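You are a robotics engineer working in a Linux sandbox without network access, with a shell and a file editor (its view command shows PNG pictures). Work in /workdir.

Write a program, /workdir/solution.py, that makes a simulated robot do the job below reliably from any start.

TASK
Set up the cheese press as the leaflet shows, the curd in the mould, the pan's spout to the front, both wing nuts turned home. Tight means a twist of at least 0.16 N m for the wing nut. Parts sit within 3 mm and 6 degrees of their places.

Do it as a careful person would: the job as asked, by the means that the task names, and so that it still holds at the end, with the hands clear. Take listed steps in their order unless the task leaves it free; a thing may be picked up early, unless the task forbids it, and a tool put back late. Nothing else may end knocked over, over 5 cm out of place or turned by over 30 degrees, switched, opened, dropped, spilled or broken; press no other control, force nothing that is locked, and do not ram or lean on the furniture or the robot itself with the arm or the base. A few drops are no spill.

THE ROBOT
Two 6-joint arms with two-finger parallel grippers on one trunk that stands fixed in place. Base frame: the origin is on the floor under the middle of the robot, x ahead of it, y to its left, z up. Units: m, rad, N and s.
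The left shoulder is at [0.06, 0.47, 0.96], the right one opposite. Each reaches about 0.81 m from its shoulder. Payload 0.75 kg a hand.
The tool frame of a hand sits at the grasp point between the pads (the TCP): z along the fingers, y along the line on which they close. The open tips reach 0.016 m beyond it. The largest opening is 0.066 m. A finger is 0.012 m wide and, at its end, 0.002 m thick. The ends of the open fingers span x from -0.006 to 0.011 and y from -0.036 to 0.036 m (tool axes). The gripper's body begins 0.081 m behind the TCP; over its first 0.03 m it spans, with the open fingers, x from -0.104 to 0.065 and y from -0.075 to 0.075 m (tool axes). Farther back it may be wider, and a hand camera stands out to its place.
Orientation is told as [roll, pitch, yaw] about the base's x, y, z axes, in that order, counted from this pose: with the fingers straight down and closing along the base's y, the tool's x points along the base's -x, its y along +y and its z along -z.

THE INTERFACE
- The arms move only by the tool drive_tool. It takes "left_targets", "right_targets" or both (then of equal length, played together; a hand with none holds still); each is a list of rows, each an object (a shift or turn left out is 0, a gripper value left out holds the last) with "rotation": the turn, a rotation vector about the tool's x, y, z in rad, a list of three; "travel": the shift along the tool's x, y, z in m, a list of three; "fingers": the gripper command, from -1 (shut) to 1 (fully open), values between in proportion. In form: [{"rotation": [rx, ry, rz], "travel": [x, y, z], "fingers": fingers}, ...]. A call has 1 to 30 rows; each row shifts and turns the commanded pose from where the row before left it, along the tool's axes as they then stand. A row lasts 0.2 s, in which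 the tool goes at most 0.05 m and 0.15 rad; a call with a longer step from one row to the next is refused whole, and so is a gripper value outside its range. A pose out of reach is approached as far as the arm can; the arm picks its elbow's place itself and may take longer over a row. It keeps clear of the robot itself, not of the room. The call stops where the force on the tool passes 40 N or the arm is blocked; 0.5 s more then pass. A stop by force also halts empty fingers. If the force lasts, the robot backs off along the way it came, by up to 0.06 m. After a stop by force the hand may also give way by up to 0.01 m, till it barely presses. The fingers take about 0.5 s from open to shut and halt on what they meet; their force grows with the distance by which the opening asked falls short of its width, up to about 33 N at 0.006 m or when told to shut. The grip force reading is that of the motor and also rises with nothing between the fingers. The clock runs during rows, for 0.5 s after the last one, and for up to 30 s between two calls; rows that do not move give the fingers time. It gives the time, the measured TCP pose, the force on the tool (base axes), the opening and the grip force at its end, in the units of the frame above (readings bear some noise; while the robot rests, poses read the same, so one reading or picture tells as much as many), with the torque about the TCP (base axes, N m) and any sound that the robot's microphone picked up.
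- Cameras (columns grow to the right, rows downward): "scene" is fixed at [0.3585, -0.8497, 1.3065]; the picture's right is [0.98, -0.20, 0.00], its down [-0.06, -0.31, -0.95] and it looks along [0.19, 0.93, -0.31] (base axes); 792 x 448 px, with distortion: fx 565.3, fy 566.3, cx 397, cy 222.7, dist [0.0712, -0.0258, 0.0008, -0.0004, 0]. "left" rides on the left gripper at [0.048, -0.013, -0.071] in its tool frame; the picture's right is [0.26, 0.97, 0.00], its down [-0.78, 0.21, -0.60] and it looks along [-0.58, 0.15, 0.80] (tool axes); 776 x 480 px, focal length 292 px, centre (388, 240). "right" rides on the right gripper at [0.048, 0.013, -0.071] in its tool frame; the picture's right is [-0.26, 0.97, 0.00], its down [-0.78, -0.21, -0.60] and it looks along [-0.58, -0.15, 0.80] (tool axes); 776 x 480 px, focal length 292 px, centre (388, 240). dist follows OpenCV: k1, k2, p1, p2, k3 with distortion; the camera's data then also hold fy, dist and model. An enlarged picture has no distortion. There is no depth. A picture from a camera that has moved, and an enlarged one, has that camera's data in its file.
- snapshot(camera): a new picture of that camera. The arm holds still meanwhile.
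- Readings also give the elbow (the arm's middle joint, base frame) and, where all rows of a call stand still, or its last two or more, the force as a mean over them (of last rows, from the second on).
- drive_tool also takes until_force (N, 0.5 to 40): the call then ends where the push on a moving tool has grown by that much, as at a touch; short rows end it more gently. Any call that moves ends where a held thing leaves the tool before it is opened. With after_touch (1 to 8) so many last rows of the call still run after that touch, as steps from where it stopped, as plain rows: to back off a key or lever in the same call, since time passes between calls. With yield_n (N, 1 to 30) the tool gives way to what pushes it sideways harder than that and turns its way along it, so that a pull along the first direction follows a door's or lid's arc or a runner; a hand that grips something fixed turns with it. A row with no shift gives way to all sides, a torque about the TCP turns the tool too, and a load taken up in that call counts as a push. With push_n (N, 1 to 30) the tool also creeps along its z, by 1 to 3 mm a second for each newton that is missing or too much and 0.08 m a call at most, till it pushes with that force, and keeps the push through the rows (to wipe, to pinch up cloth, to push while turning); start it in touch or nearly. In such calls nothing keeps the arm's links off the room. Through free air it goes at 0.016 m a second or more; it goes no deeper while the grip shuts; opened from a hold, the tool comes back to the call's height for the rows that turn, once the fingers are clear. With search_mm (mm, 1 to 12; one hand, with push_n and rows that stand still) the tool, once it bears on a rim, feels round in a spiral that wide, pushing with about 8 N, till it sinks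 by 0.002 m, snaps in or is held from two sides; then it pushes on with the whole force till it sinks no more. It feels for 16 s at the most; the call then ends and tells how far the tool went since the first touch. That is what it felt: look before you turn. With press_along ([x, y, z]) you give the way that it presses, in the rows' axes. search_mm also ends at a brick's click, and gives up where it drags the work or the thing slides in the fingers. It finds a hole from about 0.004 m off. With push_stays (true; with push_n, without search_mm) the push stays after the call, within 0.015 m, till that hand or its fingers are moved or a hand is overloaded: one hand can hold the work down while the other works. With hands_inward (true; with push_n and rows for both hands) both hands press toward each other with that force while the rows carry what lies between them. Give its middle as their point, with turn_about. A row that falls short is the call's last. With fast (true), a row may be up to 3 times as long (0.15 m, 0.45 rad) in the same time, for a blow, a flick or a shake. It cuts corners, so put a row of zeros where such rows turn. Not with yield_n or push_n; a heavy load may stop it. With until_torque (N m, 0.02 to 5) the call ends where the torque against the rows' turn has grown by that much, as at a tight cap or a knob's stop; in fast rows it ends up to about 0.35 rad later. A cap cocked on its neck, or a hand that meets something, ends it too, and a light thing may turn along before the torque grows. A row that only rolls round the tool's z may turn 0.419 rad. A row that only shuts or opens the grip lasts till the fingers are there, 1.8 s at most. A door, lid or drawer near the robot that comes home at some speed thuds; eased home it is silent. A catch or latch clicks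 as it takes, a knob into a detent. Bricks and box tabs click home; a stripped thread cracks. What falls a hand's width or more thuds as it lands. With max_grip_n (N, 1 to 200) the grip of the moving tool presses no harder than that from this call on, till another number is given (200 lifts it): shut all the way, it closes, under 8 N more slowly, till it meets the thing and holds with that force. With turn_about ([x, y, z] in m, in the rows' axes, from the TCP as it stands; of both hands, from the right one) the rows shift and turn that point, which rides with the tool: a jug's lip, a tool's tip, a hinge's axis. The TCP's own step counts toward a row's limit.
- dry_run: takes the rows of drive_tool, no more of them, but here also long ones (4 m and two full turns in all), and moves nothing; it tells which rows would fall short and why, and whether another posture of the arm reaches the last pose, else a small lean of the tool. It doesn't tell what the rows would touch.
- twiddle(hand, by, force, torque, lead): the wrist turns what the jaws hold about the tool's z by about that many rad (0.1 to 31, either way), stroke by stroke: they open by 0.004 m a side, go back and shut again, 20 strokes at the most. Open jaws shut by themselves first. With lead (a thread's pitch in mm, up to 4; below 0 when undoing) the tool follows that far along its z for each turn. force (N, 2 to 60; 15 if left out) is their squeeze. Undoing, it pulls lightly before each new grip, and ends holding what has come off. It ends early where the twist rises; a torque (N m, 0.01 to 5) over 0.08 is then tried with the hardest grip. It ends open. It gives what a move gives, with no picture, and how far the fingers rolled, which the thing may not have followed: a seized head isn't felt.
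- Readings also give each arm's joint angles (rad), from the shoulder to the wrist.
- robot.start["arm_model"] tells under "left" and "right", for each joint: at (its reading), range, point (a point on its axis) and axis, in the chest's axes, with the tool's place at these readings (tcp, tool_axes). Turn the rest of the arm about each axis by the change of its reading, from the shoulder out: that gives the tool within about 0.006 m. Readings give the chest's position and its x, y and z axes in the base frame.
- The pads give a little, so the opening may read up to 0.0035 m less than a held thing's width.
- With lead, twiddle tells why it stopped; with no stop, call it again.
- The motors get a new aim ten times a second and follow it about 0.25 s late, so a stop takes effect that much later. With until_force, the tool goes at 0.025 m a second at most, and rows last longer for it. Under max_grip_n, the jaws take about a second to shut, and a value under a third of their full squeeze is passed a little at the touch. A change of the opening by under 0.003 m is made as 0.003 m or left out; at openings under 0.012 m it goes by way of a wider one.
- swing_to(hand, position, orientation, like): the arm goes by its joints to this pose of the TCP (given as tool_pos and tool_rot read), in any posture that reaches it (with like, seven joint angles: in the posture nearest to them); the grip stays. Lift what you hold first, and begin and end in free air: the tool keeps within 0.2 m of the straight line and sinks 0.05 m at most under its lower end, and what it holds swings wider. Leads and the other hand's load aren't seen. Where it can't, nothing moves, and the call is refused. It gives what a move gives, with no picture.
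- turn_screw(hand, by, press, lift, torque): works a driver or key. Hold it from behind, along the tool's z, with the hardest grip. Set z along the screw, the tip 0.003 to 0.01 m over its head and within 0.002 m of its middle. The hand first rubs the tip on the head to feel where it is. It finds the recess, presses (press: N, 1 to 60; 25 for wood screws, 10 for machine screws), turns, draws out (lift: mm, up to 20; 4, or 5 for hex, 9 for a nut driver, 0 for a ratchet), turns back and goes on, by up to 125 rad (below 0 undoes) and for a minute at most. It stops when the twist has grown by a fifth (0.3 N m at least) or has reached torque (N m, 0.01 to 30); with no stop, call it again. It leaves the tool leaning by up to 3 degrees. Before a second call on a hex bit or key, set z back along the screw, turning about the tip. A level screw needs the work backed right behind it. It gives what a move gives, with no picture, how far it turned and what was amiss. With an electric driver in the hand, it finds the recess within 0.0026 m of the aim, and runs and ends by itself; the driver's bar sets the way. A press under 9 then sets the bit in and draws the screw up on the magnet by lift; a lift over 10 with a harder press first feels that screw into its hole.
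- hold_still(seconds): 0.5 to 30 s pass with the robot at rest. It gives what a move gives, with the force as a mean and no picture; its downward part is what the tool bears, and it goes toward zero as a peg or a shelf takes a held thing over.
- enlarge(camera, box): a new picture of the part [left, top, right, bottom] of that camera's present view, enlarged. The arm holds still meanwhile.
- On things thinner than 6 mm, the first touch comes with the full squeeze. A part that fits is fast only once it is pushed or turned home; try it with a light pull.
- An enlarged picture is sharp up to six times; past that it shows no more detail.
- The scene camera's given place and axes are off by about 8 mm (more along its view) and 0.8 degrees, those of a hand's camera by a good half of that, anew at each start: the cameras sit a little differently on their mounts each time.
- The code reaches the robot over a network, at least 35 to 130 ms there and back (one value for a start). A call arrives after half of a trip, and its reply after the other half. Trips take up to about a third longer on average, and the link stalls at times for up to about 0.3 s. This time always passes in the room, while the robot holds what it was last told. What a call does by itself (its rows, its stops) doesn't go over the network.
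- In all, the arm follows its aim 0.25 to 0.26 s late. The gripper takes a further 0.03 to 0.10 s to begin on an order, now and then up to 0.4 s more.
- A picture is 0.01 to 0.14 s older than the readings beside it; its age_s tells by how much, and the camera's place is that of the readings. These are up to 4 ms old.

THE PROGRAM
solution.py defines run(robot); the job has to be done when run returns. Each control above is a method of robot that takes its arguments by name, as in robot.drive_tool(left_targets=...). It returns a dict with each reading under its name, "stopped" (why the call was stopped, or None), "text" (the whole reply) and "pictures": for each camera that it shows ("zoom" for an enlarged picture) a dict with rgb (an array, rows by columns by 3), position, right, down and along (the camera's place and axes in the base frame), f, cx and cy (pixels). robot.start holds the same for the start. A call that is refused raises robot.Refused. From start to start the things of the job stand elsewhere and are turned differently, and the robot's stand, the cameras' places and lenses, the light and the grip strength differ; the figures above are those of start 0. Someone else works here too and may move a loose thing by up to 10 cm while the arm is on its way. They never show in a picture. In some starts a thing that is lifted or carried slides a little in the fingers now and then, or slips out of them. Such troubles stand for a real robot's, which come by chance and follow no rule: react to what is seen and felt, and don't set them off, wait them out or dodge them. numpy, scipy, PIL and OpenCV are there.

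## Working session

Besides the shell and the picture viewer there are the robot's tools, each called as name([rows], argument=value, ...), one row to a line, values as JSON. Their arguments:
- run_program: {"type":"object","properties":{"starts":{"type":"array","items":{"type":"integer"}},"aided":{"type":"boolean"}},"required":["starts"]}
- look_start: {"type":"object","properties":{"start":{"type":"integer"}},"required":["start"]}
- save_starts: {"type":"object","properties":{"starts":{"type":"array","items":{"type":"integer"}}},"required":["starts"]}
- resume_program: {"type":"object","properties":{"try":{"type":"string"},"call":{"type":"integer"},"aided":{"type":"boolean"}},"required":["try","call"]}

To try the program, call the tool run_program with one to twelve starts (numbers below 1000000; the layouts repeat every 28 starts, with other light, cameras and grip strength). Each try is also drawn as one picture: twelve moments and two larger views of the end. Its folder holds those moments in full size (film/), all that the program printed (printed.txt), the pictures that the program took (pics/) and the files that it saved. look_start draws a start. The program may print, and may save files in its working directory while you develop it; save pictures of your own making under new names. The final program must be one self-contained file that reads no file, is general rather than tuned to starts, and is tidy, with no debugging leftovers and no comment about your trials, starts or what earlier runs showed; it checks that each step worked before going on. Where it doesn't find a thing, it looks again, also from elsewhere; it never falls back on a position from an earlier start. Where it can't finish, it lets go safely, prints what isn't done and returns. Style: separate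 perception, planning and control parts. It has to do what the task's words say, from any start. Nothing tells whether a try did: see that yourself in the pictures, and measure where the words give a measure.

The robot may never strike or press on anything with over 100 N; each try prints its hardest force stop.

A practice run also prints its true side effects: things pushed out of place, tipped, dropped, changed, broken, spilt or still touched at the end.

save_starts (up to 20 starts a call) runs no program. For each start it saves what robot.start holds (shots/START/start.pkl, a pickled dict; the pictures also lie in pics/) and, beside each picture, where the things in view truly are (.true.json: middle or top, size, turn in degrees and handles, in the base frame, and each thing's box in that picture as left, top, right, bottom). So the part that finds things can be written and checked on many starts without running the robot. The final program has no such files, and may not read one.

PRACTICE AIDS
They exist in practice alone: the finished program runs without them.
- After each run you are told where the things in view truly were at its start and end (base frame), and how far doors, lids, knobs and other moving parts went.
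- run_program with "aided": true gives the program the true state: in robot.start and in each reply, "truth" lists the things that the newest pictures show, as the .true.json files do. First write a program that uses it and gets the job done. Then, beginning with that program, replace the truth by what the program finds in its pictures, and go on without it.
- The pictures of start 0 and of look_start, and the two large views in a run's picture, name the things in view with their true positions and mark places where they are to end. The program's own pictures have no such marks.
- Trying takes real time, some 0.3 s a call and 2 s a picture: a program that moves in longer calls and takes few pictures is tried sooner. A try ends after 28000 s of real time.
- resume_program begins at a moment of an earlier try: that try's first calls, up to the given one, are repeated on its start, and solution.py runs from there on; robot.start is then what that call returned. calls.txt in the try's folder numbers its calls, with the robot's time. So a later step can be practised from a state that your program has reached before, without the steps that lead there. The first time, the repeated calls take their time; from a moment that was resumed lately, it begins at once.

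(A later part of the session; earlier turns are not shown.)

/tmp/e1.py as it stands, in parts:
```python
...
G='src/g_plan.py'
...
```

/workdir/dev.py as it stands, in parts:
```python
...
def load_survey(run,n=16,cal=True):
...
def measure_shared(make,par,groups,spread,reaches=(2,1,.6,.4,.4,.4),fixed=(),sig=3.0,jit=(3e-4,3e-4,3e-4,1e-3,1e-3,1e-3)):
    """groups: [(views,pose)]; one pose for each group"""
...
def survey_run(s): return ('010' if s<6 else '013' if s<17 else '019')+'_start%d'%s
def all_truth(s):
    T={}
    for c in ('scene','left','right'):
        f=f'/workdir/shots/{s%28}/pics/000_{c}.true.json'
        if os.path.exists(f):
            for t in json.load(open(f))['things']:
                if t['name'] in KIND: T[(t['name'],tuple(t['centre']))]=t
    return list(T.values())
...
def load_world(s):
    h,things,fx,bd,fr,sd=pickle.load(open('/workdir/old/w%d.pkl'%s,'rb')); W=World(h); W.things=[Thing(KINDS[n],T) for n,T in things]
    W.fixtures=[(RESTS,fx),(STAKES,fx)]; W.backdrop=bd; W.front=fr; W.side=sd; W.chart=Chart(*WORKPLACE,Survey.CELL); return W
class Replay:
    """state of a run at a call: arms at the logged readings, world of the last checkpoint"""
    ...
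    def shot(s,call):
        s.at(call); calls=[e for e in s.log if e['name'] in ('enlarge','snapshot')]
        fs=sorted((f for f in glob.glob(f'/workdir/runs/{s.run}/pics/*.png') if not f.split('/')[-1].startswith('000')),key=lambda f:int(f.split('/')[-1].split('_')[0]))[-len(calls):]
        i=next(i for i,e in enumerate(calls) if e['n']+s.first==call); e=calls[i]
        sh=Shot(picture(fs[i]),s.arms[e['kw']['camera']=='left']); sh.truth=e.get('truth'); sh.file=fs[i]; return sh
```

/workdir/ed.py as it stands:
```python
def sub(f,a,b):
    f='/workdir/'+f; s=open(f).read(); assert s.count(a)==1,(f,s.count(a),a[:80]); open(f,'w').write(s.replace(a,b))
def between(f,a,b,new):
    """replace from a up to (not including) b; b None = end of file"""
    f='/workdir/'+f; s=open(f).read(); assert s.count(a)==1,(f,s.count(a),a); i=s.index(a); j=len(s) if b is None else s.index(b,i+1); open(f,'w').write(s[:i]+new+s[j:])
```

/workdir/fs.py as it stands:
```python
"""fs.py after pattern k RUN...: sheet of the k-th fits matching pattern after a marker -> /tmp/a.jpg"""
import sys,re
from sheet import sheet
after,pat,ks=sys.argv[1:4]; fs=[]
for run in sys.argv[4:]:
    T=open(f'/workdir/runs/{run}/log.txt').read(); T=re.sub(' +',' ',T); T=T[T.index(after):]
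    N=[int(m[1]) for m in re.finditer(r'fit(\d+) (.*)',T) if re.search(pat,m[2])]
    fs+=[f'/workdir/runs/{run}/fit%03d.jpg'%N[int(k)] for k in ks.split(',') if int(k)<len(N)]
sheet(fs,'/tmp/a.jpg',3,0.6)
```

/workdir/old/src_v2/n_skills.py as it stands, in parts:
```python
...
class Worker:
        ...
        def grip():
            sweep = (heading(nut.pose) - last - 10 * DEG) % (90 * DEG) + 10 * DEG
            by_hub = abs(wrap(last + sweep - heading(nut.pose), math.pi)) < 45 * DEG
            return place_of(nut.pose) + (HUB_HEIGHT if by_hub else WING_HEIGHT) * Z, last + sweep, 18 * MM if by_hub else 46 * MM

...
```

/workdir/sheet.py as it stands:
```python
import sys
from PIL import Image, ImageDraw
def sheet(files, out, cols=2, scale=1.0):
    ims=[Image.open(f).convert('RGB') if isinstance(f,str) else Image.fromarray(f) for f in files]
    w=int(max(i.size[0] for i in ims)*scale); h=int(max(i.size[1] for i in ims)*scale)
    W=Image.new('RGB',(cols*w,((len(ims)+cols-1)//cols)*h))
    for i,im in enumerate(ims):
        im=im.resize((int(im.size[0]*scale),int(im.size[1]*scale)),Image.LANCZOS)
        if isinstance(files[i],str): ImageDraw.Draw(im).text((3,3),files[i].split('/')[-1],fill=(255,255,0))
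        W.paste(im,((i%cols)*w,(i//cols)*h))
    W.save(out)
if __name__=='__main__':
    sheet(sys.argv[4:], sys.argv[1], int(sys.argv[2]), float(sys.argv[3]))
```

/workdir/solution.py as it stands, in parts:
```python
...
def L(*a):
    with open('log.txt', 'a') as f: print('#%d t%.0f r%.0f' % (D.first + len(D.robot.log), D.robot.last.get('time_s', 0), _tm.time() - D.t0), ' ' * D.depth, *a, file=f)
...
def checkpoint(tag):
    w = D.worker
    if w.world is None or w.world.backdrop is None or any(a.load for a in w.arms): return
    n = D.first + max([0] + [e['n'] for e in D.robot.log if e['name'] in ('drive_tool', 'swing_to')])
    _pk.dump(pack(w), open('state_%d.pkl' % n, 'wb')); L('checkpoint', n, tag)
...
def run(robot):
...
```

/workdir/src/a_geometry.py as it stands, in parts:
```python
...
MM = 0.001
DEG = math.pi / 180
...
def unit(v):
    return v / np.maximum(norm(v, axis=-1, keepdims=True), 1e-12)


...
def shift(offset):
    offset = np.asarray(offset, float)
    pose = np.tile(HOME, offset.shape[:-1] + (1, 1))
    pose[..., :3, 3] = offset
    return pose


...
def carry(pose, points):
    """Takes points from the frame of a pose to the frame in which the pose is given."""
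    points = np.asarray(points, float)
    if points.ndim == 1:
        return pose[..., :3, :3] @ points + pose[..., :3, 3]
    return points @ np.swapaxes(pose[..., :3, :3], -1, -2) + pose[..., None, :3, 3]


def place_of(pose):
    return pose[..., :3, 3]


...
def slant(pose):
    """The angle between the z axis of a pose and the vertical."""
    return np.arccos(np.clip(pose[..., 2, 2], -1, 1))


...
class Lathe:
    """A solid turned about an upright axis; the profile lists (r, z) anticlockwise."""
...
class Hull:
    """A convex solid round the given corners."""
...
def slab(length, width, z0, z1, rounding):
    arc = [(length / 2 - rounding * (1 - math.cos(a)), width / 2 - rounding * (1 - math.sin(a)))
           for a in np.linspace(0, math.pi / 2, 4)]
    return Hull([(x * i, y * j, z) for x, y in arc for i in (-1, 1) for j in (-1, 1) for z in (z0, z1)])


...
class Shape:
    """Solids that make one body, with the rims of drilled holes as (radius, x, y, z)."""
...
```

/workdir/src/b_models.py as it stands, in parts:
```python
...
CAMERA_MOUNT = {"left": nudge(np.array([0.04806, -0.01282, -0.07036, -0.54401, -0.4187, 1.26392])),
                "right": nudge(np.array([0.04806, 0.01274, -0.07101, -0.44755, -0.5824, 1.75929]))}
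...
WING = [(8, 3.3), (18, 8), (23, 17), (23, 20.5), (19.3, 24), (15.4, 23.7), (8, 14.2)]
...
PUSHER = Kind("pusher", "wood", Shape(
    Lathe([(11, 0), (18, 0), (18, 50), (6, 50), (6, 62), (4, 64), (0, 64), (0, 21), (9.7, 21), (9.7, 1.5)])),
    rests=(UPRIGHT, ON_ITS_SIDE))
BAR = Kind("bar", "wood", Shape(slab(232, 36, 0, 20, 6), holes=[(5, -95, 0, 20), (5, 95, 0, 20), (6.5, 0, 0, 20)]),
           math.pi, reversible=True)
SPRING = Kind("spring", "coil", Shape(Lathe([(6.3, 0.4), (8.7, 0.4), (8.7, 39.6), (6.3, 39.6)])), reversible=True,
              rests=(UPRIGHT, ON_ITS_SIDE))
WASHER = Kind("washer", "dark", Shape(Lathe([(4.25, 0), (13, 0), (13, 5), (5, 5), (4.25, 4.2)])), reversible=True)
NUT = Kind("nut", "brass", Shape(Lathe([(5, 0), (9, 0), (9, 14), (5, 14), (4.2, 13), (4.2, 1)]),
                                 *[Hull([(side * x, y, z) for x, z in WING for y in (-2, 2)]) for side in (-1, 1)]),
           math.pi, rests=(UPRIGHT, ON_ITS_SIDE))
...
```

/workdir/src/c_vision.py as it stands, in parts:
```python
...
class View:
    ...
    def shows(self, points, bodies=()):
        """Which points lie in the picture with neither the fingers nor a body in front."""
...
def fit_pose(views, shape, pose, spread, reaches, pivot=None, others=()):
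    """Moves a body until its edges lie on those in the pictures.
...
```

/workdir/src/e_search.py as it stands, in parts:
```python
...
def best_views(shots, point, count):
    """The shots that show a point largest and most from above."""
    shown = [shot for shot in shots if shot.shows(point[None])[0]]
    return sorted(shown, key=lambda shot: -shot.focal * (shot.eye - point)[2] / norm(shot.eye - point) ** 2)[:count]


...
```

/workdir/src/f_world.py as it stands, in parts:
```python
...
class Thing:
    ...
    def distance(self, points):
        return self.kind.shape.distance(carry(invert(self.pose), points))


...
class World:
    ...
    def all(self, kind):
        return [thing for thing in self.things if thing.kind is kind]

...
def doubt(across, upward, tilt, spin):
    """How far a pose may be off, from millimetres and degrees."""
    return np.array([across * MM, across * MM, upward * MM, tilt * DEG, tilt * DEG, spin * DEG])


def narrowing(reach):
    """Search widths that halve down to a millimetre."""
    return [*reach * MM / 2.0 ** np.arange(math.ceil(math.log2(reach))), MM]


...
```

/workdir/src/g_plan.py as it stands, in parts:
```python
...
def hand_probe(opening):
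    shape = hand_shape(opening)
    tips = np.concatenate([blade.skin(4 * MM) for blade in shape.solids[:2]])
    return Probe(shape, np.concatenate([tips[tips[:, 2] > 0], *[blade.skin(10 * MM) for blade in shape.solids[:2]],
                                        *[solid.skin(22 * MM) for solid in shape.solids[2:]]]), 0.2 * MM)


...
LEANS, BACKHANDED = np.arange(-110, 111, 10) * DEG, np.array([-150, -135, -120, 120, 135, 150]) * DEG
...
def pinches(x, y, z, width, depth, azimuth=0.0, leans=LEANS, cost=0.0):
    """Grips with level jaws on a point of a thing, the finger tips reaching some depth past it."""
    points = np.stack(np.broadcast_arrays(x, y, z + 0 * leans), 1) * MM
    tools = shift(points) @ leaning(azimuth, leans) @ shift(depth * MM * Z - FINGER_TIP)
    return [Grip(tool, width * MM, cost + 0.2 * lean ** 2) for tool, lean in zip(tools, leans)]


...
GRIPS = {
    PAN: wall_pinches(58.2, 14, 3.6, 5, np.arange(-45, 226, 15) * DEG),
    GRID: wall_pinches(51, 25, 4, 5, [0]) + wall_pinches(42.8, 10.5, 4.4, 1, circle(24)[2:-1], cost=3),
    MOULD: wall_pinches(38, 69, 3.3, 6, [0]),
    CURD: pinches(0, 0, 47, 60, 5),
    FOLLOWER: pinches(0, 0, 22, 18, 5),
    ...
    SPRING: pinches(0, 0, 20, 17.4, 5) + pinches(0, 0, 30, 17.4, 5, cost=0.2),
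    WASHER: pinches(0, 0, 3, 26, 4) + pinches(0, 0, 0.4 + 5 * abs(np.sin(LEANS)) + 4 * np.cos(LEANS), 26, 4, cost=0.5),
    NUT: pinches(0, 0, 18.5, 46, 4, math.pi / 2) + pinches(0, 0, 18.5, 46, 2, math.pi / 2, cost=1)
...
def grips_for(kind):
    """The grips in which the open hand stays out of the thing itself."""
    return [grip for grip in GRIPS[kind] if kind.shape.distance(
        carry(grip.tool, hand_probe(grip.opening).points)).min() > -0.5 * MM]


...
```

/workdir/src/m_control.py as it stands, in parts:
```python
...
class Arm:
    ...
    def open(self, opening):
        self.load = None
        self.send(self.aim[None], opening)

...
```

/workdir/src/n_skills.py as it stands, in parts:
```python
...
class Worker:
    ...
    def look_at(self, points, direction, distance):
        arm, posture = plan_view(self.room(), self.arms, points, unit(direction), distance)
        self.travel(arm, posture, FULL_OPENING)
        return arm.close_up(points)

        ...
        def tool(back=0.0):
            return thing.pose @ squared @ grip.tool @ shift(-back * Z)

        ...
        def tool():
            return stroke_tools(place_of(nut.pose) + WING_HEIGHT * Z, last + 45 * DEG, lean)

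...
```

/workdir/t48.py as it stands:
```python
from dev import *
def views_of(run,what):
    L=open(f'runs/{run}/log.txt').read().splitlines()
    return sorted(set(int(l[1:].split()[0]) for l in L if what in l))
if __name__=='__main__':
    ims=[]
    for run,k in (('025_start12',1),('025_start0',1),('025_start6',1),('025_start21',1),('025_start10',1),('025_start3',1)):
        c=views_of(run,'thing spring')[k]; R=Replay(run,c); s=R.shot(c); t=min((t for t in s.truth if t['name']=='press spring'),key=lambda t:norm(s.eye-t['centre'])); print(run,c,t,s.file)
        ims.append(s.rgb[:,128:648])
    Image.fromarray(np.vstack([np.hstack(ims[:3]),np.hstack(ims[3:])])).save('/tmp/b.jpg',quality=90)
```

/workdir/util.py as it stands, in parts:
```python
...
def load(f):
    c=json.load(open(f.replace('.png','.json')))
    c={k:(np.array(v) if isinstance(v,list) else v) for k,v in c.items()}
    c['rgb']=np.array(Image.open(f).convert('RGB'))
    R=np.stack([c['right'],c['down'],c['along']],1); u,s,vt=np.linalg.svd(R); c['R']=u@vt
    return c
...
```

View /tmp/a.jpg

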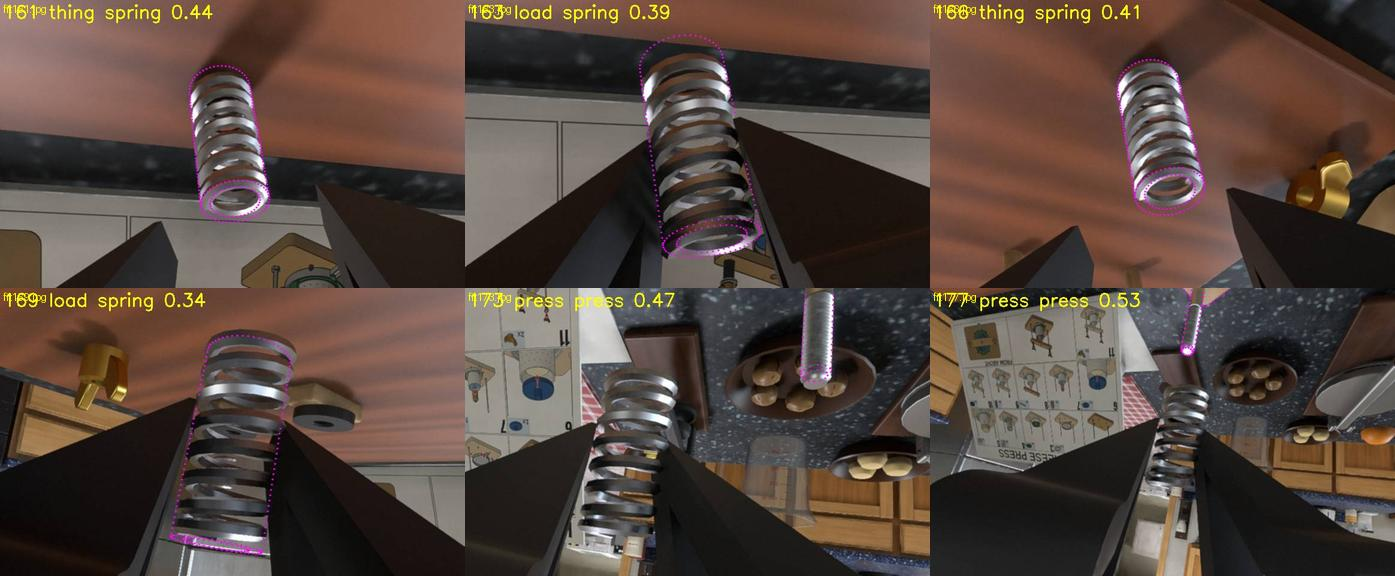

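```bash
cd /workdir && cat > /tmp/q.py <<'E'
import pickle,numpy as np
np.set_printoptions(precision=2,suppress=True)
for s in range(28):
    p=pickle.load(open(f'/workdir/shots/{s}/start.pkl','rb'))['pictures']['scene']
    print(s,np.array(p['position']),np.array(p['along']),round(p['f']),p['rgb'].shape[:2],end=' | ' if s%2==0 else '\n')
E
python3 /tmp/q.py; ls runs/025_start0 | grep -v -E '^fit|^state' | head; ls runs/025_start0/film | head -20
```

```text
0 [ 0.36 -0.85  1.31] [ 0.19  0.93 -0.31] 565 (448, 792) | 1 [ 0.25 -0.85  1.48] [ 0.26  0.83 -0.49] 525 (448, 792)
2 [ 0.29 -0.84  1.5 ] [ 0.19  0.84 -0.51] 533 (448, 792) | 3 [-0.04 -0.94  1.28] [ 0.56  0.79 -0.25] 592 (448, 792)
4 [-0.14 -1.27  1.47] [ 0.47  0.81 -0.34] 592 (448, 792) | 5 [-0.19 -1.08  1.37] [ 0.51  0.82 -0.25] 592 (448, 792)
6 [ 0.25 -0.77  1.37] [ 0.26  0.89 -0.37] 578 (448, 792) | 7 [-0.08 -1.64  1.6 ] [ 0.31  0.89 -0.33] 592 (448, 792)
8 [0.02 1.04 1.41] [ 0.44 -0.8  -0.41] 558 (448, 792) | 9 [-0.02 -1.15  1.32] [ 0.36  0.91 -0.21] 592 (448, 792)
10 [ 0.28 -0.82  1.38] [ 0.23  0.87 -0.43] 478 (448, 792) | 11 [ 0.2  -0.85  1.44] [ 0.41  0.79 -0.46] 518 (448, 792)
12 [ 0.07 -1.28  1.59] [ 0.29  0.86 -0.43] 592 (448, 792) | 13 [-0.7  -1.37  1.75] [ 0.59  0.72 -0.36] 592 (448, 792)
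14 [ 0.08 -0.95  1.42] [ 0.54  0.73 -0.42] 555 (448, 792) | 15 [0.03 1.02 1.36] [ 0.43 -0.82 -0.37] 547 (448, 792)
16 [-0.04  1.11  1.26] [ 0.45 -0.86 -0.25] 592 (448, 792) | 17 [ 0.18 -0.97  1.26] [ 0.33  0.9  -0.29] 518 (448, 792)
18 [ 0.13 -0.85  1.27] [ 0.42  0.87 -0.26] 592 (448, 792) | 19 [ 0.29 -1.05  1.5 ] [ 0.23  0.89 -0.39] 592 (448, 792)
20 [ 0.21 -0.89  1.36] [ 0.31  0.87 -0.38] 542 (448, 792) | 21 [ 0.29 -0.89  1.33] [ 0.2   0.92 -0.34] 556 (448, 792)
22 [ 0.3  -0.85  1.36] [ 0.22  0.91 -0.35] 590 (448, 792) | 23 [ 0.1  -1.38  1.33] [ 0.31  0.93 -0.21] 592 (448, 792)
24 [ 0.27 -0.94  1.31] [ 0.15  0.93 -0.32] 554 (448, 792) | 25 [-0.54 -0.9   1.64] [ 0.69  0.57 -0.44] 592 (448, 792)
26 [-0.08 -0.87  1.31] [ 0.64  0.7  -0.32] 592 (448, 792) | 27 [-0.35 -1.12  1.3 ] [ 0.59  0.78 -0.21] 592 (448, 792)
calls.txt
film
film.png
log.pkl
log.txt
pics
printed.txt
solution.py
00_0s.png
01_27s.png
02_68s.png
03_93s.png
04_120s.png
05_151s.png
06_223s.png
07_277s.png
08_344s.png
09_424s.png
10_585s.png
11_659s.png
```

```bash
cd /workdir && cat t27.py; cat > /tmp/q.py <<'E'
from dev import *
eye=place_of(CAMERA_MOUNT['right'])
for k in GRIPS:
    o=[]
    for g in grips_for(k):
        d=k.shape.distance(carry(g.tool,eye)[None])[0]
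        o.append((round(math.copysign(180-slant(g.tool)/DEG,-g.tool[2,0])),round(d*1e3)))
    print(k.name,len(o),sorted(set(x for x in o if x[1]<50)) if k is not BAR else o)
E
cp /tmp/q.py t50.py; python3 t50.py
```

```text
import os; os.environ['OMP_NUM_THREADS']='1'; os.environ['OPENBLAS_NUM_THREADS']='1'
exec(open('dev.py').read()); cv2.setNumThreads(1)
PARK=np.array([-0.2,-0.8,1.85,0,1.8,0])
def desc(v):
    T=v.spot.pose@v.grip.tool
    return '%s l%d%s c%.1f'%(v.arm.side[0],math.copysign(180-slant(T)/DEG,-T[2,0]),'' if v.spot.final or v is V[0] else '@(%d,%d)'%tuple(place_of(v.spot.pose)[:2]*100),v.cost)+(' AIR' if v.spot.giver else '')+(' d%d'%(v.spot.cost*15) if v.spot.final and v.spot.cost else '')
for s in map(int,sys.argv[1:]):
    W=load_world(s); rb=FakeRobot(s); arms=[Arm(rb,k) for k in ('right','left')]; t0=time.time()
    for a in arms: a.reading=PARK*a.mirror
    base=W.all(BASE)[0]
    tb=[t for t in all_truth(s) if t['name']=='press base'][0]; base.pose=shift(place_of(base.pose))@turn(Z,heading(base.pose)+(0 if abs(wrap(heading(base.pose)-tb['yaw']*DEG))<1.5 else math.pi))
    goal,c=plan_workplace(W,arms),0
    print('==',s,'base',place_of(base.pose)[:2],int(heading(base.pose)/DEG),'->',place_of(goal)[:2],int(heading(goal)/DEG),'cost %.1f'%c,'front %.2f'%W.front,'%.0fs'%(time.time()-t0),flush=True)
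    sweep=swept_by_base(base.pose,goal)
    try:
      if misplacement(base.pose,goal)>.01:
        for t in W.things:
            if t.kind not in (BASE,BOARD) and min(Placed(*b).distance(t.corners).min() for b in sweep)<0:
                t0=time.time(); G=stagings(W,t,sweep)
                for g in G: g.final=True
                V=plan_transfer(W,arms,t,G); t.pose=V[-1].spot.pose; print('  clear',t.kind.name,[desc(v) for v in V],'%.0fs'%(time.time()-t0))
        t0=time.time(); o=[]
        for i in range(10):
            if misplacement(base.pose,goal)<.01: break
            r=plan_pull(W,arms,goal)
            if not r: break
            base.pose=dragged(base.pose,r.rod,r.travel[None])[0,-1]; o.append('%s%d'%(r.arm.side[0],norm(r.travel)*1e3))
        print('  drags',o,'left %.0f'%(misplacement(base.pose,goal)*1e3),'%.0fs'%(time.time()-t0))
    except Trouble as e: print('  TROUBLE',e)
    done=[]
    for step in STEPS:
        t0=time.time(); t=[t for t in W.all(step.kind) if t not in done][0]; seat=base.pose@step.seat
        try:
            V=plan_transfer(W,arms,t,step.goals(seat)); t1=time.time(); n=[]
            for i,v in enumerate(V):
                a=v.arm; T=v.spot.pose@v.grip.tool
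                for o in arms:
                    if o is not a and abs(o.q-PARK*o.mirror).max()>.03: plan_path(Room(W,arms),o,PARK*o.mirror); o.reading=PARK*o.mirror
                if i%2==0:
                    if v.grip.opening<a.opening-.003 and Room(W,arms).crowding(a,a.q,travel_probe(v.grip.opening))>1: plan_path(Room(W,arms),a,PARK*a.mirror); a.reading=PARK*a.mirror
                    a.opening=v.grip.opening; P=plan_path(Room(W,arms),a,a.posture(T@shift(-APPROACH*Z)))
                    a.reading=a.posture(shift(v.spot.rise*Z)@T)
                else:
                    a.opening=v.grip.width; a.load=Load(t,invert(v.grip.tool),v.grip.width); goal=shift(v.spot.rise*Z)@T
                    try:
                        if v.spot.final:
                            for q in plan_sightings(Room(W,arms,[t]),a,goal,step.landmarks(W)): plan_path(Room(W,arms,[t]),a,q); a.reading=q
                        P=plan_path(Room(W,arms,[t]),a,a.posture(goal))
                    finally: a.load=None
                    a.opening=v.grip.opening; a.reading=a.posture(T@shift(-APPROACH*Z)); t.pose=v.spot.pose
                n.append(len(P))
            print('  ',step.kind.name,[desc(v) for v in V],n,'%.0f+%.0fs'%(t1-t0,time.time()-t1),flush=True)
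        except Trouble as e:
          if os.environ.get("DBG"): pickle.dump((a.q,a.opening,T,a.side,[(x.kind.name,x.pose) for x in W.things]),open("dbg.pkl","wb")); R=Room(W,arms); p=travel_probe(a.opening); print(R.crowding(a,np.array([a.q,a.posture(T@shift(-APPROACH*Z))]),p),a.q,a.posture(T@shift(-APPROACH*Z)),place_of(a.tool),place_of(T)); break
          print("   TROUBLE",step.kind.name,e,locals().get('i'),[desc(v) for v in V],'%.0fs'%(time.time()-t0),flush=True)
        t.pose=seat; done.append(t); W.seated[step]=t
    for t in done[-2:]:
        try:
            a,l,b=plan_strokes(Room(W,arms,[t]),arms,t.pose); print('   strokes',a.side,l/DEG,b/DEG,'%.1f'%stroke_strains(a,t.pose,Room(W,arms,[t])).min())
        except Trouble as e: print('   TROUBLE',e)
pan 456 [(30, 49), (40, 34), (40, 36), (40, 37), (50, 19), (50, 23), (50, 27), (50, 36), (50, 46), (60, 14), (60, 15), (60, 25), (60, 28), (60, 35), (60, 36), (60, 44)]
grid 545 [(20, 42), (20, 46), (30, 29), (30, 32), (30, 33), (30, 36), (30, 40), (30, 44), (30, 45), (30, 46), (40, 32), (40, 36), (40, 39), (40, 40), (40, 41), (40, 42), (40, 46), (40, 48), (40, 49), (50, 35), (50, 43), (50, 44), (60, 44), (60, 46), (60, 47)]
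mould 21 []
curd 23 [(100, 46), (110, 41)]
follower 18 []
pusher 46 []
bar 44 [(-30, 86), (-20, 85), (-10, 82), (0, 75), (10, 66), (20, 55), (30, 42), (40, 28), (50, 12), (60, 6), (70, 5), (80, 15), (90, 30), (100, 44), (110, 55), (-50, 80), (-40, 85), (-30, 86), (-20, 85), (-10, 82), (0, 75), (10, 66), (20, 55), (30, 42), (40, 28), (50, 12), (100, 44), (-110, 8), (-100, 23), (-90, 38), (-80, 52), (-70, 63), (-60, 73), (-50, 80), (-40, 85), (-30, 86), (-20, 85), (-10, 82), (0, 75), (10, 66), (20, 55), (30, 42), (40, 28), (50, 12)]
spring 46 []
washer 46 []
nut 52 []
```

```bash
cd /workdir && python3 - <<'E'
from ed import *
sub('src/g_plan.py','''    """The grips in which the open hand stays out of the thing itself."""
    return [grip for grip in GRIPS[kind] if kind.shape.distance(
        carry(grip.tool, hand_probe(grip.opening).points)).min() > -0.5 * MM]''','''    """The grips in which the open hand stays out of the thing itself, and the camera far enough off to see past it."""
    eyes = place_of(np.array([*CAMERA_MOUNT.values()]))
    return [grip for grip in GRIPS[kind] if kind.shape.distance(carry(grip.tool, eyes)).min() > 30 * MM
            and kind.shape.distance(carry(grip.tool, hand_probe(grip.opening).points)).min() > -0.5 * MM]''')
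E
sed 's/^    for step in STEPS:$/    for step in STEPS:\n        if step.kind is not BAR:\n            t=[t for t in W.all(step.kind) if t not in done][0]; t.pose=base.pose@step.seat; done.append(t); W.seated[step]=t; continue/' t27.py > t51.py
(python3 t51.py 0 1 2 3 4 5 6 7 8 9 10 11 12 13 > o1.txt 2>&1 &) ; timeout 570 python3 t51.py 14 15 16 17 18 19 20 21 22 23 24 25 26 27 > o2.txt 2>&1; cat o1.txt o2.txt | grep -v -E 'clear|drags' | tr -d "'" | awk '/^==/{printf "\n%s %s %s %s %s",$2,$8,$9,$10,$11; next} /strokes/{printf " s%s",$NF; next} {sub(/^ +/," "); printf "%s",$0}'
```

```text
0 [0.48 0.15] -98 cost bar [r l-41 c2.0, r l-39@(41,-12) c0.1 AIR, l l-59@(41,-12) c0.2 AIR, l l-59 c1.3 d25] [2, 2, 2, 2] 3+1s s0.0 s0.3
1 [0.42 0.03] -133 cost bar [r l-40 c0.5, r l-39@(31,-12) c0.1 AIR, l l-70@(31,-12) c0.4 AIR, l l-70@(31,-6) c0.1 AIR, r l-59@(31,-6) c0.1 AIR, r l-59 c1.5 d25] [2, 3, 2, 2, 2, 1] 2+1s s0.2 s0.0
2 [0.37 0.13] -90 cost bar [r l-29 c0.1, r l-30@(35,-11) c0.1, l l30@(35,-11) c0.2, l l30 c1.1 d25] [2, 3, 2, 1] 1+2s s0.0 s0.1
3 -> [ 0.37 -0.02] bar [r l-40 c0.4, r l-39 c0.8 d25] [2, 1] 0+0s s0.0 s0.0
4 -> [ 0.42 -0.12] bar [r l-40 c0.2, r l-39 c0.7 d25] [2, 1] 0+0s s0.3 s0.0
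5 [0.41 0.15] -83 cost bar [r l-43 c1.9, r l-39@(35,-6) c0.1 AIR, l l-49@(35,-6) c0.2 AIR, l l-50 c1.0 d25] [2, 2, 2, 2] 2+1s s0.0 s0.2
6 [0.44 0.16] -151 cost bar [r l30 c0.4, r l30@(44,-8) c0.0, r l-39@(44,-8) c0.1, r l-39@(32,-12) c0.1 AIR, l l90@(32,-12) c0.3 AIR, l l-89 c0.5] [2, 3, 3, 2, 2, 2] 2+2s s0.1 s0.0
7 -> [ 0.38 -0.01] bar [r l-39 c0.5, r l-40 c0.6 d25] [2, 1] 0+0s s0.0 s0.0
8 [0.41 0.12] 0 cost bar [r l29 c0.0, r l30@(44,-4) c0.2, l l-39@(44,-4) c0.6, l l-40 c0.5 d25] [2, 2, 4, 1] 1+1s s0.0 s0.4
9 [0.36 0.14] 94 cost bar [r l19 c0.1, r l20@(40,-9) c0.0, l l-39@(40,-9) c0.2, l l-40 c1.3 d20] [2, 3, 4, 1] 2+1s s0.1 s0.0
10 [0.42 0.12] -169 cost bar [r l-40 c1.3, r l-39@(54,-22) c0.5, r l-39@(54,-22) c0.1, r l-40@(36,-6) c0.1 AIR, l l90@(36,-6) c1.3 AIR, l l-89 c0.5] [2, 1, 1, 2, 4, 2] 2+2s s0.2 s0.0
11 [0.47 0.09] 46 cost bar [r l-39 c0.4, r l-39@(37,-12) c0.2 AIR, l l-59@(37,-12) c0.9 AIR, l l-59@(37,-12) c0.9 AIR, r l-70@(37,-12) c0.1 AIR, r l-70 c1.4 d25] [2, 2, 2, 1, 2, 1] 2+1s s0.2 s0.2
12 -> [ 0.38 -0.03] bar [r l-39 c0.6, r l-40 c0.6 d25] [2, 1] 0+1s s0.0 s0.0
13 [0.42 0.14] -82 cost bar [r l-39 c1.0, r l-39@(37,-6) c0.1 AIR, l l-39@(37,-6) c0.3 AIR, l l-40 c1.3 d20] [2, 2, 2, 2] 2+1s s0.0 s0.2
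14 -> [ 0.46 -0.04] bar [r l-15 c1.2, r l-9@(48,-49) c0.0, r l-39@(48,-49) c0.5, r l-40@(42,6) c0.3 AIR, l l-89@(42,6) c0.2 AIR, l l-89 c0.6] [2, 2, 3, 4, 4, 2] 2+2s s0.6 s0.1
15 [0.44 0.02] -72 cost bar [r l-40 c0.0, r l-39@(36,-6) c0.1 AIR, l l-49@(36,-6) c0.2 AIR, l l-50 c1.0 d25] [2, 2, 2, 2] 1+1s s0.0 s0.2
16 [0.41 0.12] 18 cost bar [r l-39 c0.5, r l-39@(31,-12) c0.1 AIR, l l90@(31,-12) c0.7 AIR, l l-89 c0.5] [2, 2, 3, 2] 2+2s s0.0 s0.2
17 -> [ 0.4 -0.06] bar [r l-39 c0.1, r l-39@(40,-12) c0.1 AIR, l l-89@(40,-12) c0.3 AIR, l l-89 c0.5] [2, 2, 3, 2] 1+1s s0.0 s0.8
18 [0.38 0.15] 95 cost bar [r l19 c0.3, r l20@(53,-20) c0.4, r l-39@(53,-20) c0.1, r l-39@(31,0) c0.1 AIR, l l-39@(31,0) c0.2 AIR, l l-40 c1.3 d20] [2, 1, 3, 3, 2, 2] 2+1s s0.1 s0.0
19 [0.48 0.13] 81 cost bar [r l-39 c1.9, r l-39@(41,-12) c0.1 AIR, l l-59@(41,-12) c0.2 AIR, l l-60 c1.3 d25] [2, 2, 2, 2] 2+1s s0.8 s0.0
20 [0.38 0.11] 96 cost bar [r l10 c0.1, r l9@(42,-14) c0.0, r l-40@(42,-14) c0.1, r l-39@(31,0) c0.1 AIR, l l-39@(31,0) c0.3 AIR, l l-40 c1.3 d20] [2, 2, 3, 4, 3, 2] 1+1s s0.1 s0.0
21 [0.42 0.13] 26 cost bar [r l-39 c0.1, r l-39@(40,-12) c0.1 AIR, l l-89@(40,-12) c2.2 AIR, l l-89 c0.5] [2, 2, 3, 2] 2+2s s0.0 s0.1
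22 [0.4 0.14] -77 cost bar [r l-39 c0.5, r l-39@(31,-6) c0.1 AIR, l l-39@(31,-6) c0.1 AIR, l l-40 c1.3 d20] [2, 2, 3, 2] 1+1s s0.0 s0.2
23 -> [ 0.4 -0.07] bar [r l-44 c1.3, r l-40 c1.1 d25] [2, 2] 0+1s s0.0 s0.6
24 [ 0.37 -0.01] -96 bar [r l-40 c0.5, r l-40 c0.6 d25] [2, 1] 0+0s s0.0 s0.0
25 [ 0.39 -0.04] 95 bar [r l-41 c1.3, r l-40 c1.0 d25] [3, 1] 0+1s s0.0 s0.1
26 -> [ 0.42 -0.01] bar [r l-30 c0.2, r l-30@(61,-24) c1.6, r l-40@(61,-24) c0.8, r l-40 c2.1 d25] [2, 1, 2, 2] 1+1s s0.0 s0.1
27 [0.37 0.03] 93 cost bar [r l29 c0.1, r l30@(51,-21) c0.1, r l-39@(51,-21) c0.4, r l-39 c2.1 d25] [2, 1, 3, 2] 2+1s s0.0 s0.0
```

```bash
cd /workdir && grep -c hand_over runs/02[1-5]_*/log.txt | grep -v ':0'; for r in $(grep -l hand_over runs/02[3-5]_*/log.txt); do echo $r; grep -A22 'hand_over' $r | grep -E 'hand_over|load bar|thing bar|!!|shut' | head -8 | sed 's/  */ /g' | cut -c1-130; done; python3 lg.py 025_start0 362 392 -a | cut -c1-120; python3 fs.py 'fit step9' 'washer' 0,1,2,3,4,5 025_start0
```

```text
runs/024_start0/log.txt:2
runs/024_start10/log.txt:1
runs/025_start10/log.txt:1
runs/024_start0/log.txt
#307 t443 r787 hand_over <right lean 50 az 89 at [ 414. 0. 1135.] c0.3 AIR> <left lean -89 az 90 at [ 414. 0. 1135.] c0.9 AIR>
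#309 t451 r802 fit154 load bar v1 sup 0.69 d [-0.07 -0.11 0.12] [-0.4 0.2 0.5]
#311 t456 r813 fit155 thing bar v1 sup 0.74 d [ 0.96 0. -0.51] [-0.2 0.7 0.1]
#313 t458 r817 fit156 thing bar v1 sup 0.74 d [0.07 0.35 0.03] [-0. -0.4 0. ]
#315 t461 r822 shut -> 35.4 F [-6.4 7. -0.1]
#320 t469 r837 fit157 load bar v1 sup 0.84 d [ 0.36 -0.29 2.05] [ 0.3 -0.4 0.7]
#322 t473 r844 fit158 load bar v1 sup 0.81 d [0. 0.02 0.03] [-0. -0. 0.1]
#324 t476 r852 fit160 load bar v1 sup 0.81 d [ 0.01 -0.03 0.03] [-0. -0. 0.]
runs/024_start10/log.txt
#395 t630 r1144 hand_over <right lean 39 az -250 at [ 320. 0. 1055.] c0.0 AIR> <left lean 40 az -70 at [ 320. 0. 1055.] c0.0 AIR>
#397 t640 r1161 fit146 load bar v1 sup 0.43 d [ 1.76 -0.13 1.35] [-0. -0.8 1.8]
#397 t640 r1161 fit147 load bar v1 sup 0.78 d [ 1.96 -0.01 2.01] [-0.3 3.6 0.2]
#400 t644 r1170 fit148 thing bar v1 sup 0.53 d [-0.69 -4.51 0.97] [-1.6 -3.2 -0.8]
#402 t646 r1175 fit149 thing bar v1 sup 0.37 d [-0.43 0.31 -1.18] [0.7 2.7 0.1]
#405 t651 r1182 shut -> 35.2 F [ 5.8 -7.7 0.9]
#410 t659 r1197 fit150 load bar v1 sup 0.67 d [2.83 0.52 0.36] [-1. 1. -0.7]
#412 t664 r1206 fit151 load bar v1 sup 0.75 d [ 1.04 -0.1 -1.11] [ 0.4 -0. -0.3]
runs/025_start10/log.txt
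#375 t574 r987 hand_over <right lean 40 az -249 at [ 320. -120. 985.] c0.1 AIR> <left lean 40 az -70 at [ 320. -120. 985.] c0.0 AI
#378 t581 r998 fit184 load bar v1 sup 0.78 d [-0.03 0.06 -0.03] [ 0.1 -0. -0.1]
#381 t587 r1006 fit185 thing bar v1 sup 0.77 d [-1. -1.6 -0.1] [ 0.3 -0.6 0.2]
#383 t588 r1009 fit186 thing bar v1 sup 0.74 d [-0.34 -0.06 0.61] [-0.3 0.8 0. ]
#386 t592 r1014 shut -> 35.2 F [ 1.2 -0.6 -0.1]
#391 t600 r1025 fit187 load bar v1 sup 0.73 d [ 0.71 0.01 -0.71] [-0. -0.3 -0.3]
#393 t605 r1034 fit188 load bar v1 sup 0.75 d [ 0.05 -0.05 0.04] [-0.1 0. 0.1]
#395 t608 r1040 fit190 load bar v1 sup 0.75 d [ 0.03 -0.02 0.06] [-0.1 0. 0.2]
  f197 o spring .52 -0.2 -1.9 -0.6 | 3 -1 -0
#362 t534 r935 fit step9:washer
#362 t534 r944 plan_transfer -> [<right lean 40 az 0 at [558 -217 933] c0.3> <right lean 40 az 77 at [443 -3 915] c1.6> 
#362 t534 r944 take washer[558 -217 936] t0 <right lean 40 az 0 at [558 -217 933] c0.3>
  f198 t washer .80 -7.1 1.4 3.8 | -0 0 -0
  f199 t washer .80 0.3 -0.1 -0.7 | -0 0 -0
#368 t550 r960 settle 1 [0.79 0.77 0.08]
#369 t552 r961 shut -> 0.0 F [-3.7 -3.5 1.8]
#371 t555 r963 !! take Lost the washer was lost from sight
#371 t555 r963 find_again washer[552 -216 939] t0
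#382 t575 r993 fit200 washer v2 sup 0.36 d [0.1 -0.06 0.11] [-0.3 -3.8 -0.2]
#382 t575 r993 fit step9:washer
#382 t575 r1000 plan_transfer -> [<right lean 35 az 14 at [570 -215 934] c0.5> <right lean 30 az 68 at [437 -8 915] c1.6
#382 t575 r1000 take washer[570 -215 936] t5 <right lean 35 az 14 at [570 -215 934] c0.5>
  f201 t washer .79 -6.6 -1.0 3.9 | -0 5 -0
  f202 t washer .81 0.5 0.1 0.0 | 0 0 -0
#389 t590 r1017 settle 2 [0.13 1.06 -0.39]
#390 t591 r1018 shut -> 0.0 F [8.8 6 -1.3]
#392 t594 r1021 !! take Lost the washer was lost from sight
#392 t594 r1021 find_again washer[564 -216 940] t0
```

View /tmp/a.jpg

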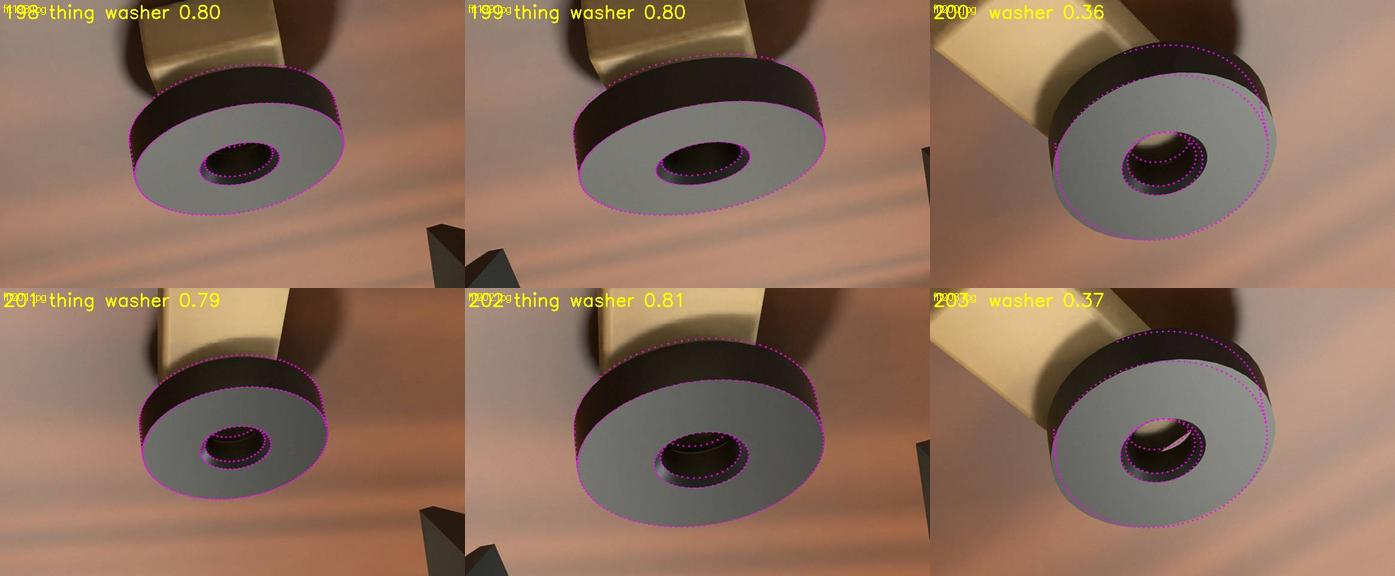

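```bash
cd /workdir && cat > t52.py <<'E'
from t48 import *
import collections
S=collections.defaultdict(set)
for s in range(28):
    for t in all_truth(s):
        if not t.get('tilt'): S[t['name']].add((tuple(np.round(np.array(t['size'])*1e3).astype(int).tolist()),round((t['foot_top_z'][1]-t['foot_top_z'][0])*1e3)))
for k,v in S.items(): print(k,sorted(v)[:6])
R=Replay('025_start0',366)
for c in views_of('025_start0','thing washer'):
    s=R.shot(c); print(c,[(t['centre'],t['foot_top_z'],t.get('tilt')) for t in s.truth if 'washer' in t['name']],s.eye)
print([t.centre*1e3 for t in R.world.all(WASHER)],R.world.height)
E
python3 t52.py
```

```text
press base [((240, 160, 235), 235)]
drip pan [((120, 148, 18), 18)]
draining grid [((111, 111, 34), 34)]
cheese mould [((78, 78, 75), 75)]
wrapped curd [((66, 66, 55), 55)]
follower disc [((71, 71, 28), 28)]
pusher block [((36, 36, 64), 64)]
pressure bar [((232, 36, 20), 20)]
press spring [((18, 18, 40), 40)]
spring washer [((26, 26, 5), 5)]
wing nut [((46, 18, 24), 24)]
press parts board [((320, 270, 26), 26)]
dairy board [((320, 270, 10), 10)]
365 [([0.559, -0.223, 0.935], [0.933, 0.938], 0), ([0.555, -0.288, 0.935], [0.933, 0.938], 0)] [ 0.44 -0.2   1.  ]
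367 [([0.559, -0.223, 0.935], [0.933, 0.938], 0), ([0.555, -0.288, 0.935], [0.933, 0.938], 0)] [ 0.45 -0.2   0.99]
385 [([0.57, -0.221, 0.935], [0.933, 0.938], 0), ([0.555, -0.288, 0.935], [0.933, 0.938], 0)] [ 0.46 -0.23  1.01]
387 [([0.57, -0.221, 0.935], [0.933, 0.938], 0), ([0.555, -0.288, 0.935], [0.933, 0.938], 0)] [ 0.47 -0.23  1.01]
406 [([0.572, -0.22, 0.935], [0.933, 0.938], 0), ([0.555, -0.288, 0.935], [0.933, 0.938], 0)] [ 0.57 -0.22  1.07]
408 [([0.572, -0.22, 0.935], [0.933, 0.938], 0), ([0.555, -0.288, 0.935], [0.933, 0.938], 0)] [ 0.59 -0.22  1.06]
[array([ 555.37, -282.36,  936.1 ]), array([ 558.43, -217.47,  935.79])] 0.9146278991366286
```

```bash
cd /workdir && cat > t53.py <<'E'
from t48 import *
R=Replay('025_start0',366)
def views(a,b): return [R.shot(e['n']) for e in R.log if a<=e['n']<=b and e['name']=='enlarge']
def make(r=13,h=5,ri=4.25,c=.8): return Shape(Lathe([(ri,0),(r,0),(r,h),(ri+c,h),(ri,h-c)]))
for a,b,p in ((372,387,(.570,-.215)),(393,408,(.572,-.214))):
    V=views(a,b); print([(v.arm.side,round(v.focal)) for v in V])
    for r in (13,14):
        P,s=fit_pose(V,make(r),shift([*p,.933]),doubt(2,1,1,0),narrowing(4)); print(r,s,place_of(P)*1e3)
    par,poses=measure_shared(make,dict(r=13.5,h=5,ri=4.25,c=.8),[(V,P)],doubt(2,2,1,.1),reaches=(2,2,1,1,.6,.4,.4)); print(place_of(poses[0])*1e3)
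    for v in V:
        Q,s=fit_pose([v],make(**par),poses[0],doubt(2,2,1,0),narrowing(2)); print('  ',(place_of(Q)-place_of(poses[0]))*1e3,round(s,2),round(norm(v.eye-place_of(Q))*1e3))
E
python3 t53.py
```

```text
[('right', 513), ('right', 475), ('right', 461), ('right', 1612), ('right', 1754), ('right', 1477), ('right', 1754)]
13 0.3360277019957246 [ 569.5  -214.71  933.45]
14 0.5961373990501155 [ 570.22 -214.8   932.89]
r=14.00(0.01) h=4.97(0.01) ri=4.54(0.01) c=0.80(0.01) support 0.49
[ 570.38 -214.78  932.91]
   [ 0.62  0.45 -1.13] 0.76 267
   [ 0.27  0.77 -1.06] 0.75 260
   [ 0.05 -0.72 -0.78] 0.71 266
   [-0.29 -0.07 -0.14] 0.85 142
   [ 0.09 -0.05 -0.09] 0.91 142
   [-0.02 -0.01 -0.34] 0.93 141
   [-0.07 -0.02  0.05] 0.93 124
[('right', 582), ('right', 477), ('right', 461), ('right', 1576), ('right', 1754), ('right', 1230), ('right', 1417)]
13 0.30263311049863634 [ 571.43 -213.85  933.26]
14 0.5105098725759494 [ 572.08 -214.32  932.28]
r=14.07(0.01) h=4.98(0.02) ri=4.60(0.01) c=0.79(0.01) support 0.46
[ 572.14 -214.38  932.1 ]
   [ 1.14  0.12 -0.67] 0.79 265
   [ 0.45  1.64 -1.15] 0.76 263
   [ 0.34 -0.75 -0.73] 0.7 264
   [-0.41  0.3   0.02] 0.88 142
   [ 0.13 -0.02 -0.13] 0.92 143
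   [ 0.01  0.02 -0.01] 0.87 143
   [-0.12 -0.09  0.02] 0.87 128
```

```bash
cd /workdir && python3 - <<'E'
from ed import *
sub('src/b_models.py','Lathe([(4.25, 0), (13, 0), (13, 5), (5, 5), (4.25, 4.2)])','Lathe([(5.3, 0), (14, 0), (14, 5), (5.3, 5), (4.55, 4.2), (4.55, 0.8)])')
sub('src/g_plan.py','pinches(0, 0, 3, 26, 4) + pinches(0, 0, 0.4 + 5 * abs(np.sin(LEANS)) + 4 * np.cos(LEANS), 26, 4, cost=0.5)','pinches(0, 0, 3, 28, 4) + pinches(0, 0, 0.4 + 5 * abs(np.sin(LEANS)) + 4 * np.cos(LEANS), 28, 4, cost=0.5)')
E
cat > t54.py <<'E'
from t48 import *
# all close pictures of run 025 that show a nut / spring standing on the board
def collect(run,kind,maxd=0.3):
    R=Replay(run,10**6); W0=load_world(int(run.split('start')[-1])); G=[]
    for th in W0.all(kind):
        V=[]
        for e in R.log:
            if e['name'] not in ('enlarge','snapshot') or not e.get('truth'): continue
            name={'nut':'wing nut','spring':'press spring'}[kind.name]
            T=[t for t in e['truth'] if t['name']==name and norm(np.array(t['centre'])-th.centre)<.03 and not t.get('tilt')]
            if not T: continue
            s=R.shot(e['n']); d=norm(s.eye-th.centre)
            if d<maxd and s.focal/d>2200 and s.shows(th.corners).all(): V.append((tuple(T[0]['centre']),s))
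        if V:
            V=[s for c,s in V if c==V[0][0]]; G.append((V,th.pose))
    return G
if __name__=='__main__':
    out={}
    for kind in (NUT,SPRING):
        for s in (0,3,6,9,10,12,15,21):
            for V,P in collect('025_start%d'%s,kind):
                d=np.array([unit(v.eye-place_of(P)) for v in V]); print(kind.name,s,len(V),'spread %.2f'%cdist(d,d).max(),[round(v.focal/norm(v.eye-place_of(P))/1e3,1) for v in V],''.join(v.arm.side[0] for v in V))
                out.setdefault(kind.name,[]).append((s,[v.file for v in V],P))
    pickle.dump(out,open('/tmp/groups.pkl','wb'))
E
python3 t54.py
```

```text
nut 0 3 spread 0.19 [np.float64(3.3), np.float64(4.2), np.float64(3.9)] lll
nut 6 1 spread 0.00 [np.float64(3.6)] l
nut 9 1 spread 0.00 [np.float64(2.8)] l
spring 0 4 spread 0.42 [np.float64(2.3), np.float64(3.0), np.float64(5.4), np.float64(7.5)] llll
spring 3 3 spread 0.16 [np.float64(5.3), np.float64(5.8), np.float64(8.5)] rrr
spring 3 1 spread 0.00 [np.float64(2.7)] r
spring 6 2 spread 0.09 [np.float64(5.5), np.float64(7.7)] rr
spring 10 2 spread 0.12 [np.float64(6.2), np.float64(8.1)] rr
spring 12 2 spread 0.17 [np.float64(5.4), np.float64(7.7)] rr
spring 15 2 spread 0.10 [np.float64(6.8), np.float64(8.6)] rr
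spring 21 3 spread 1.77 [np.float64(2.9), np.float64(5.3), np.float64(7.9)] lrr
```

```bash
cd /workdir && cat > t55.py <<'E'
from dev import *
def nut(r=9,h=14,x=1,z=1):
    x=1+(x-1)/23; z=1+(z-1)/24
    return Shape(Lathe([(5,0),(r,0),(r,h),(5,h),(4.2,h-1),(4.2,1)]),*[Hull([(side*a*x,y,b*z) for a,b in WING for y in (-2,2)]) for side in (-1,1)])
def washer(r=13.5): return Shape(Lathe([(5.3,0),(r,0),(r,5),(5.3,5),(4.55,4.2),(4.55,.8)]))
def pusher(r=18,h=50,t=64): return Shape(Lathe([(11,0),(r,0),(r,h),(6,h),(6,t-2),(4,t),(0,t),(0,21),(9.7,21),(9.7,1.5)]))
def bar(l=232,w=36,h=20,x=95,r=5): return Shape(slab(l,w,0,h,6),holes=[(r,-x,0,h),(r,x,0,h),(6.5,0,0,h)])
G={k:[] for k in (NUT,WASHER,PUSHER,BAR)}
for s in range(0,28,3):
    arms,shots,h=load_survey(survey_run(s)); W=load_world(s)
    for k in G:
        for t in W.all(k):
            if slant(t.pose)<.1: G[k].append((best_views(shots,t.centre,4),t.pose))
sp=doubt(1,.5,.5,3); re=(2,1.5,1,1,1)
measure_shared(nut,dict(r=9,h=14,x=1,z=1),G[NUT],sp,re)
measure_shared(washer,dict(r=13.5),G[WASHER],sp,re)
measure_shared(pusher,dict(r=18,h=50,t=64),G[PUSHER],sp,re)
measure_shared(bar,dict(l=232,w=36,h=20,x=95,r=5),G[BAR],sp,re)
E
python3 t55.py
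```

```text
r=10.05(0.04) h=12.22(0.24) x=0.67(0.10) z=-0.04(0.32) support 0.48
r=13.44(0.01) support 0.64
r=18.24(0.02) h=49.59(0.17) t=64.09(0.24) support 0.50
l=231.92(0.13) w=36.52(0.05) h=19.99(0.11) x=95.05(0.09) r=4.02(0.06) support 0.80
```

```bash
cd /workdir && cat > exp/g1.py <<'E'
def main(w):
    checkpoint('x')
    for kind in (NUT, SPRING, BAR):
        for th in w.world.all(kind)[:2 if kind is NUT else 1]:
            for d in ([-1, 0, 0.5], [-0.3, -1, 0.7], [-0.3, 1, 0.7], [0, 0, 1]):
                try: w.look_at(th.corners, np.array(d, float), 0.2 if kind is BAR else 0.11); L('view', kind.name, w.world.things.index(th))
                except Trouble as e: L(e)
E
python3 mk.py exp/g1.py 0 3 12
```

```text
2560 lines
```

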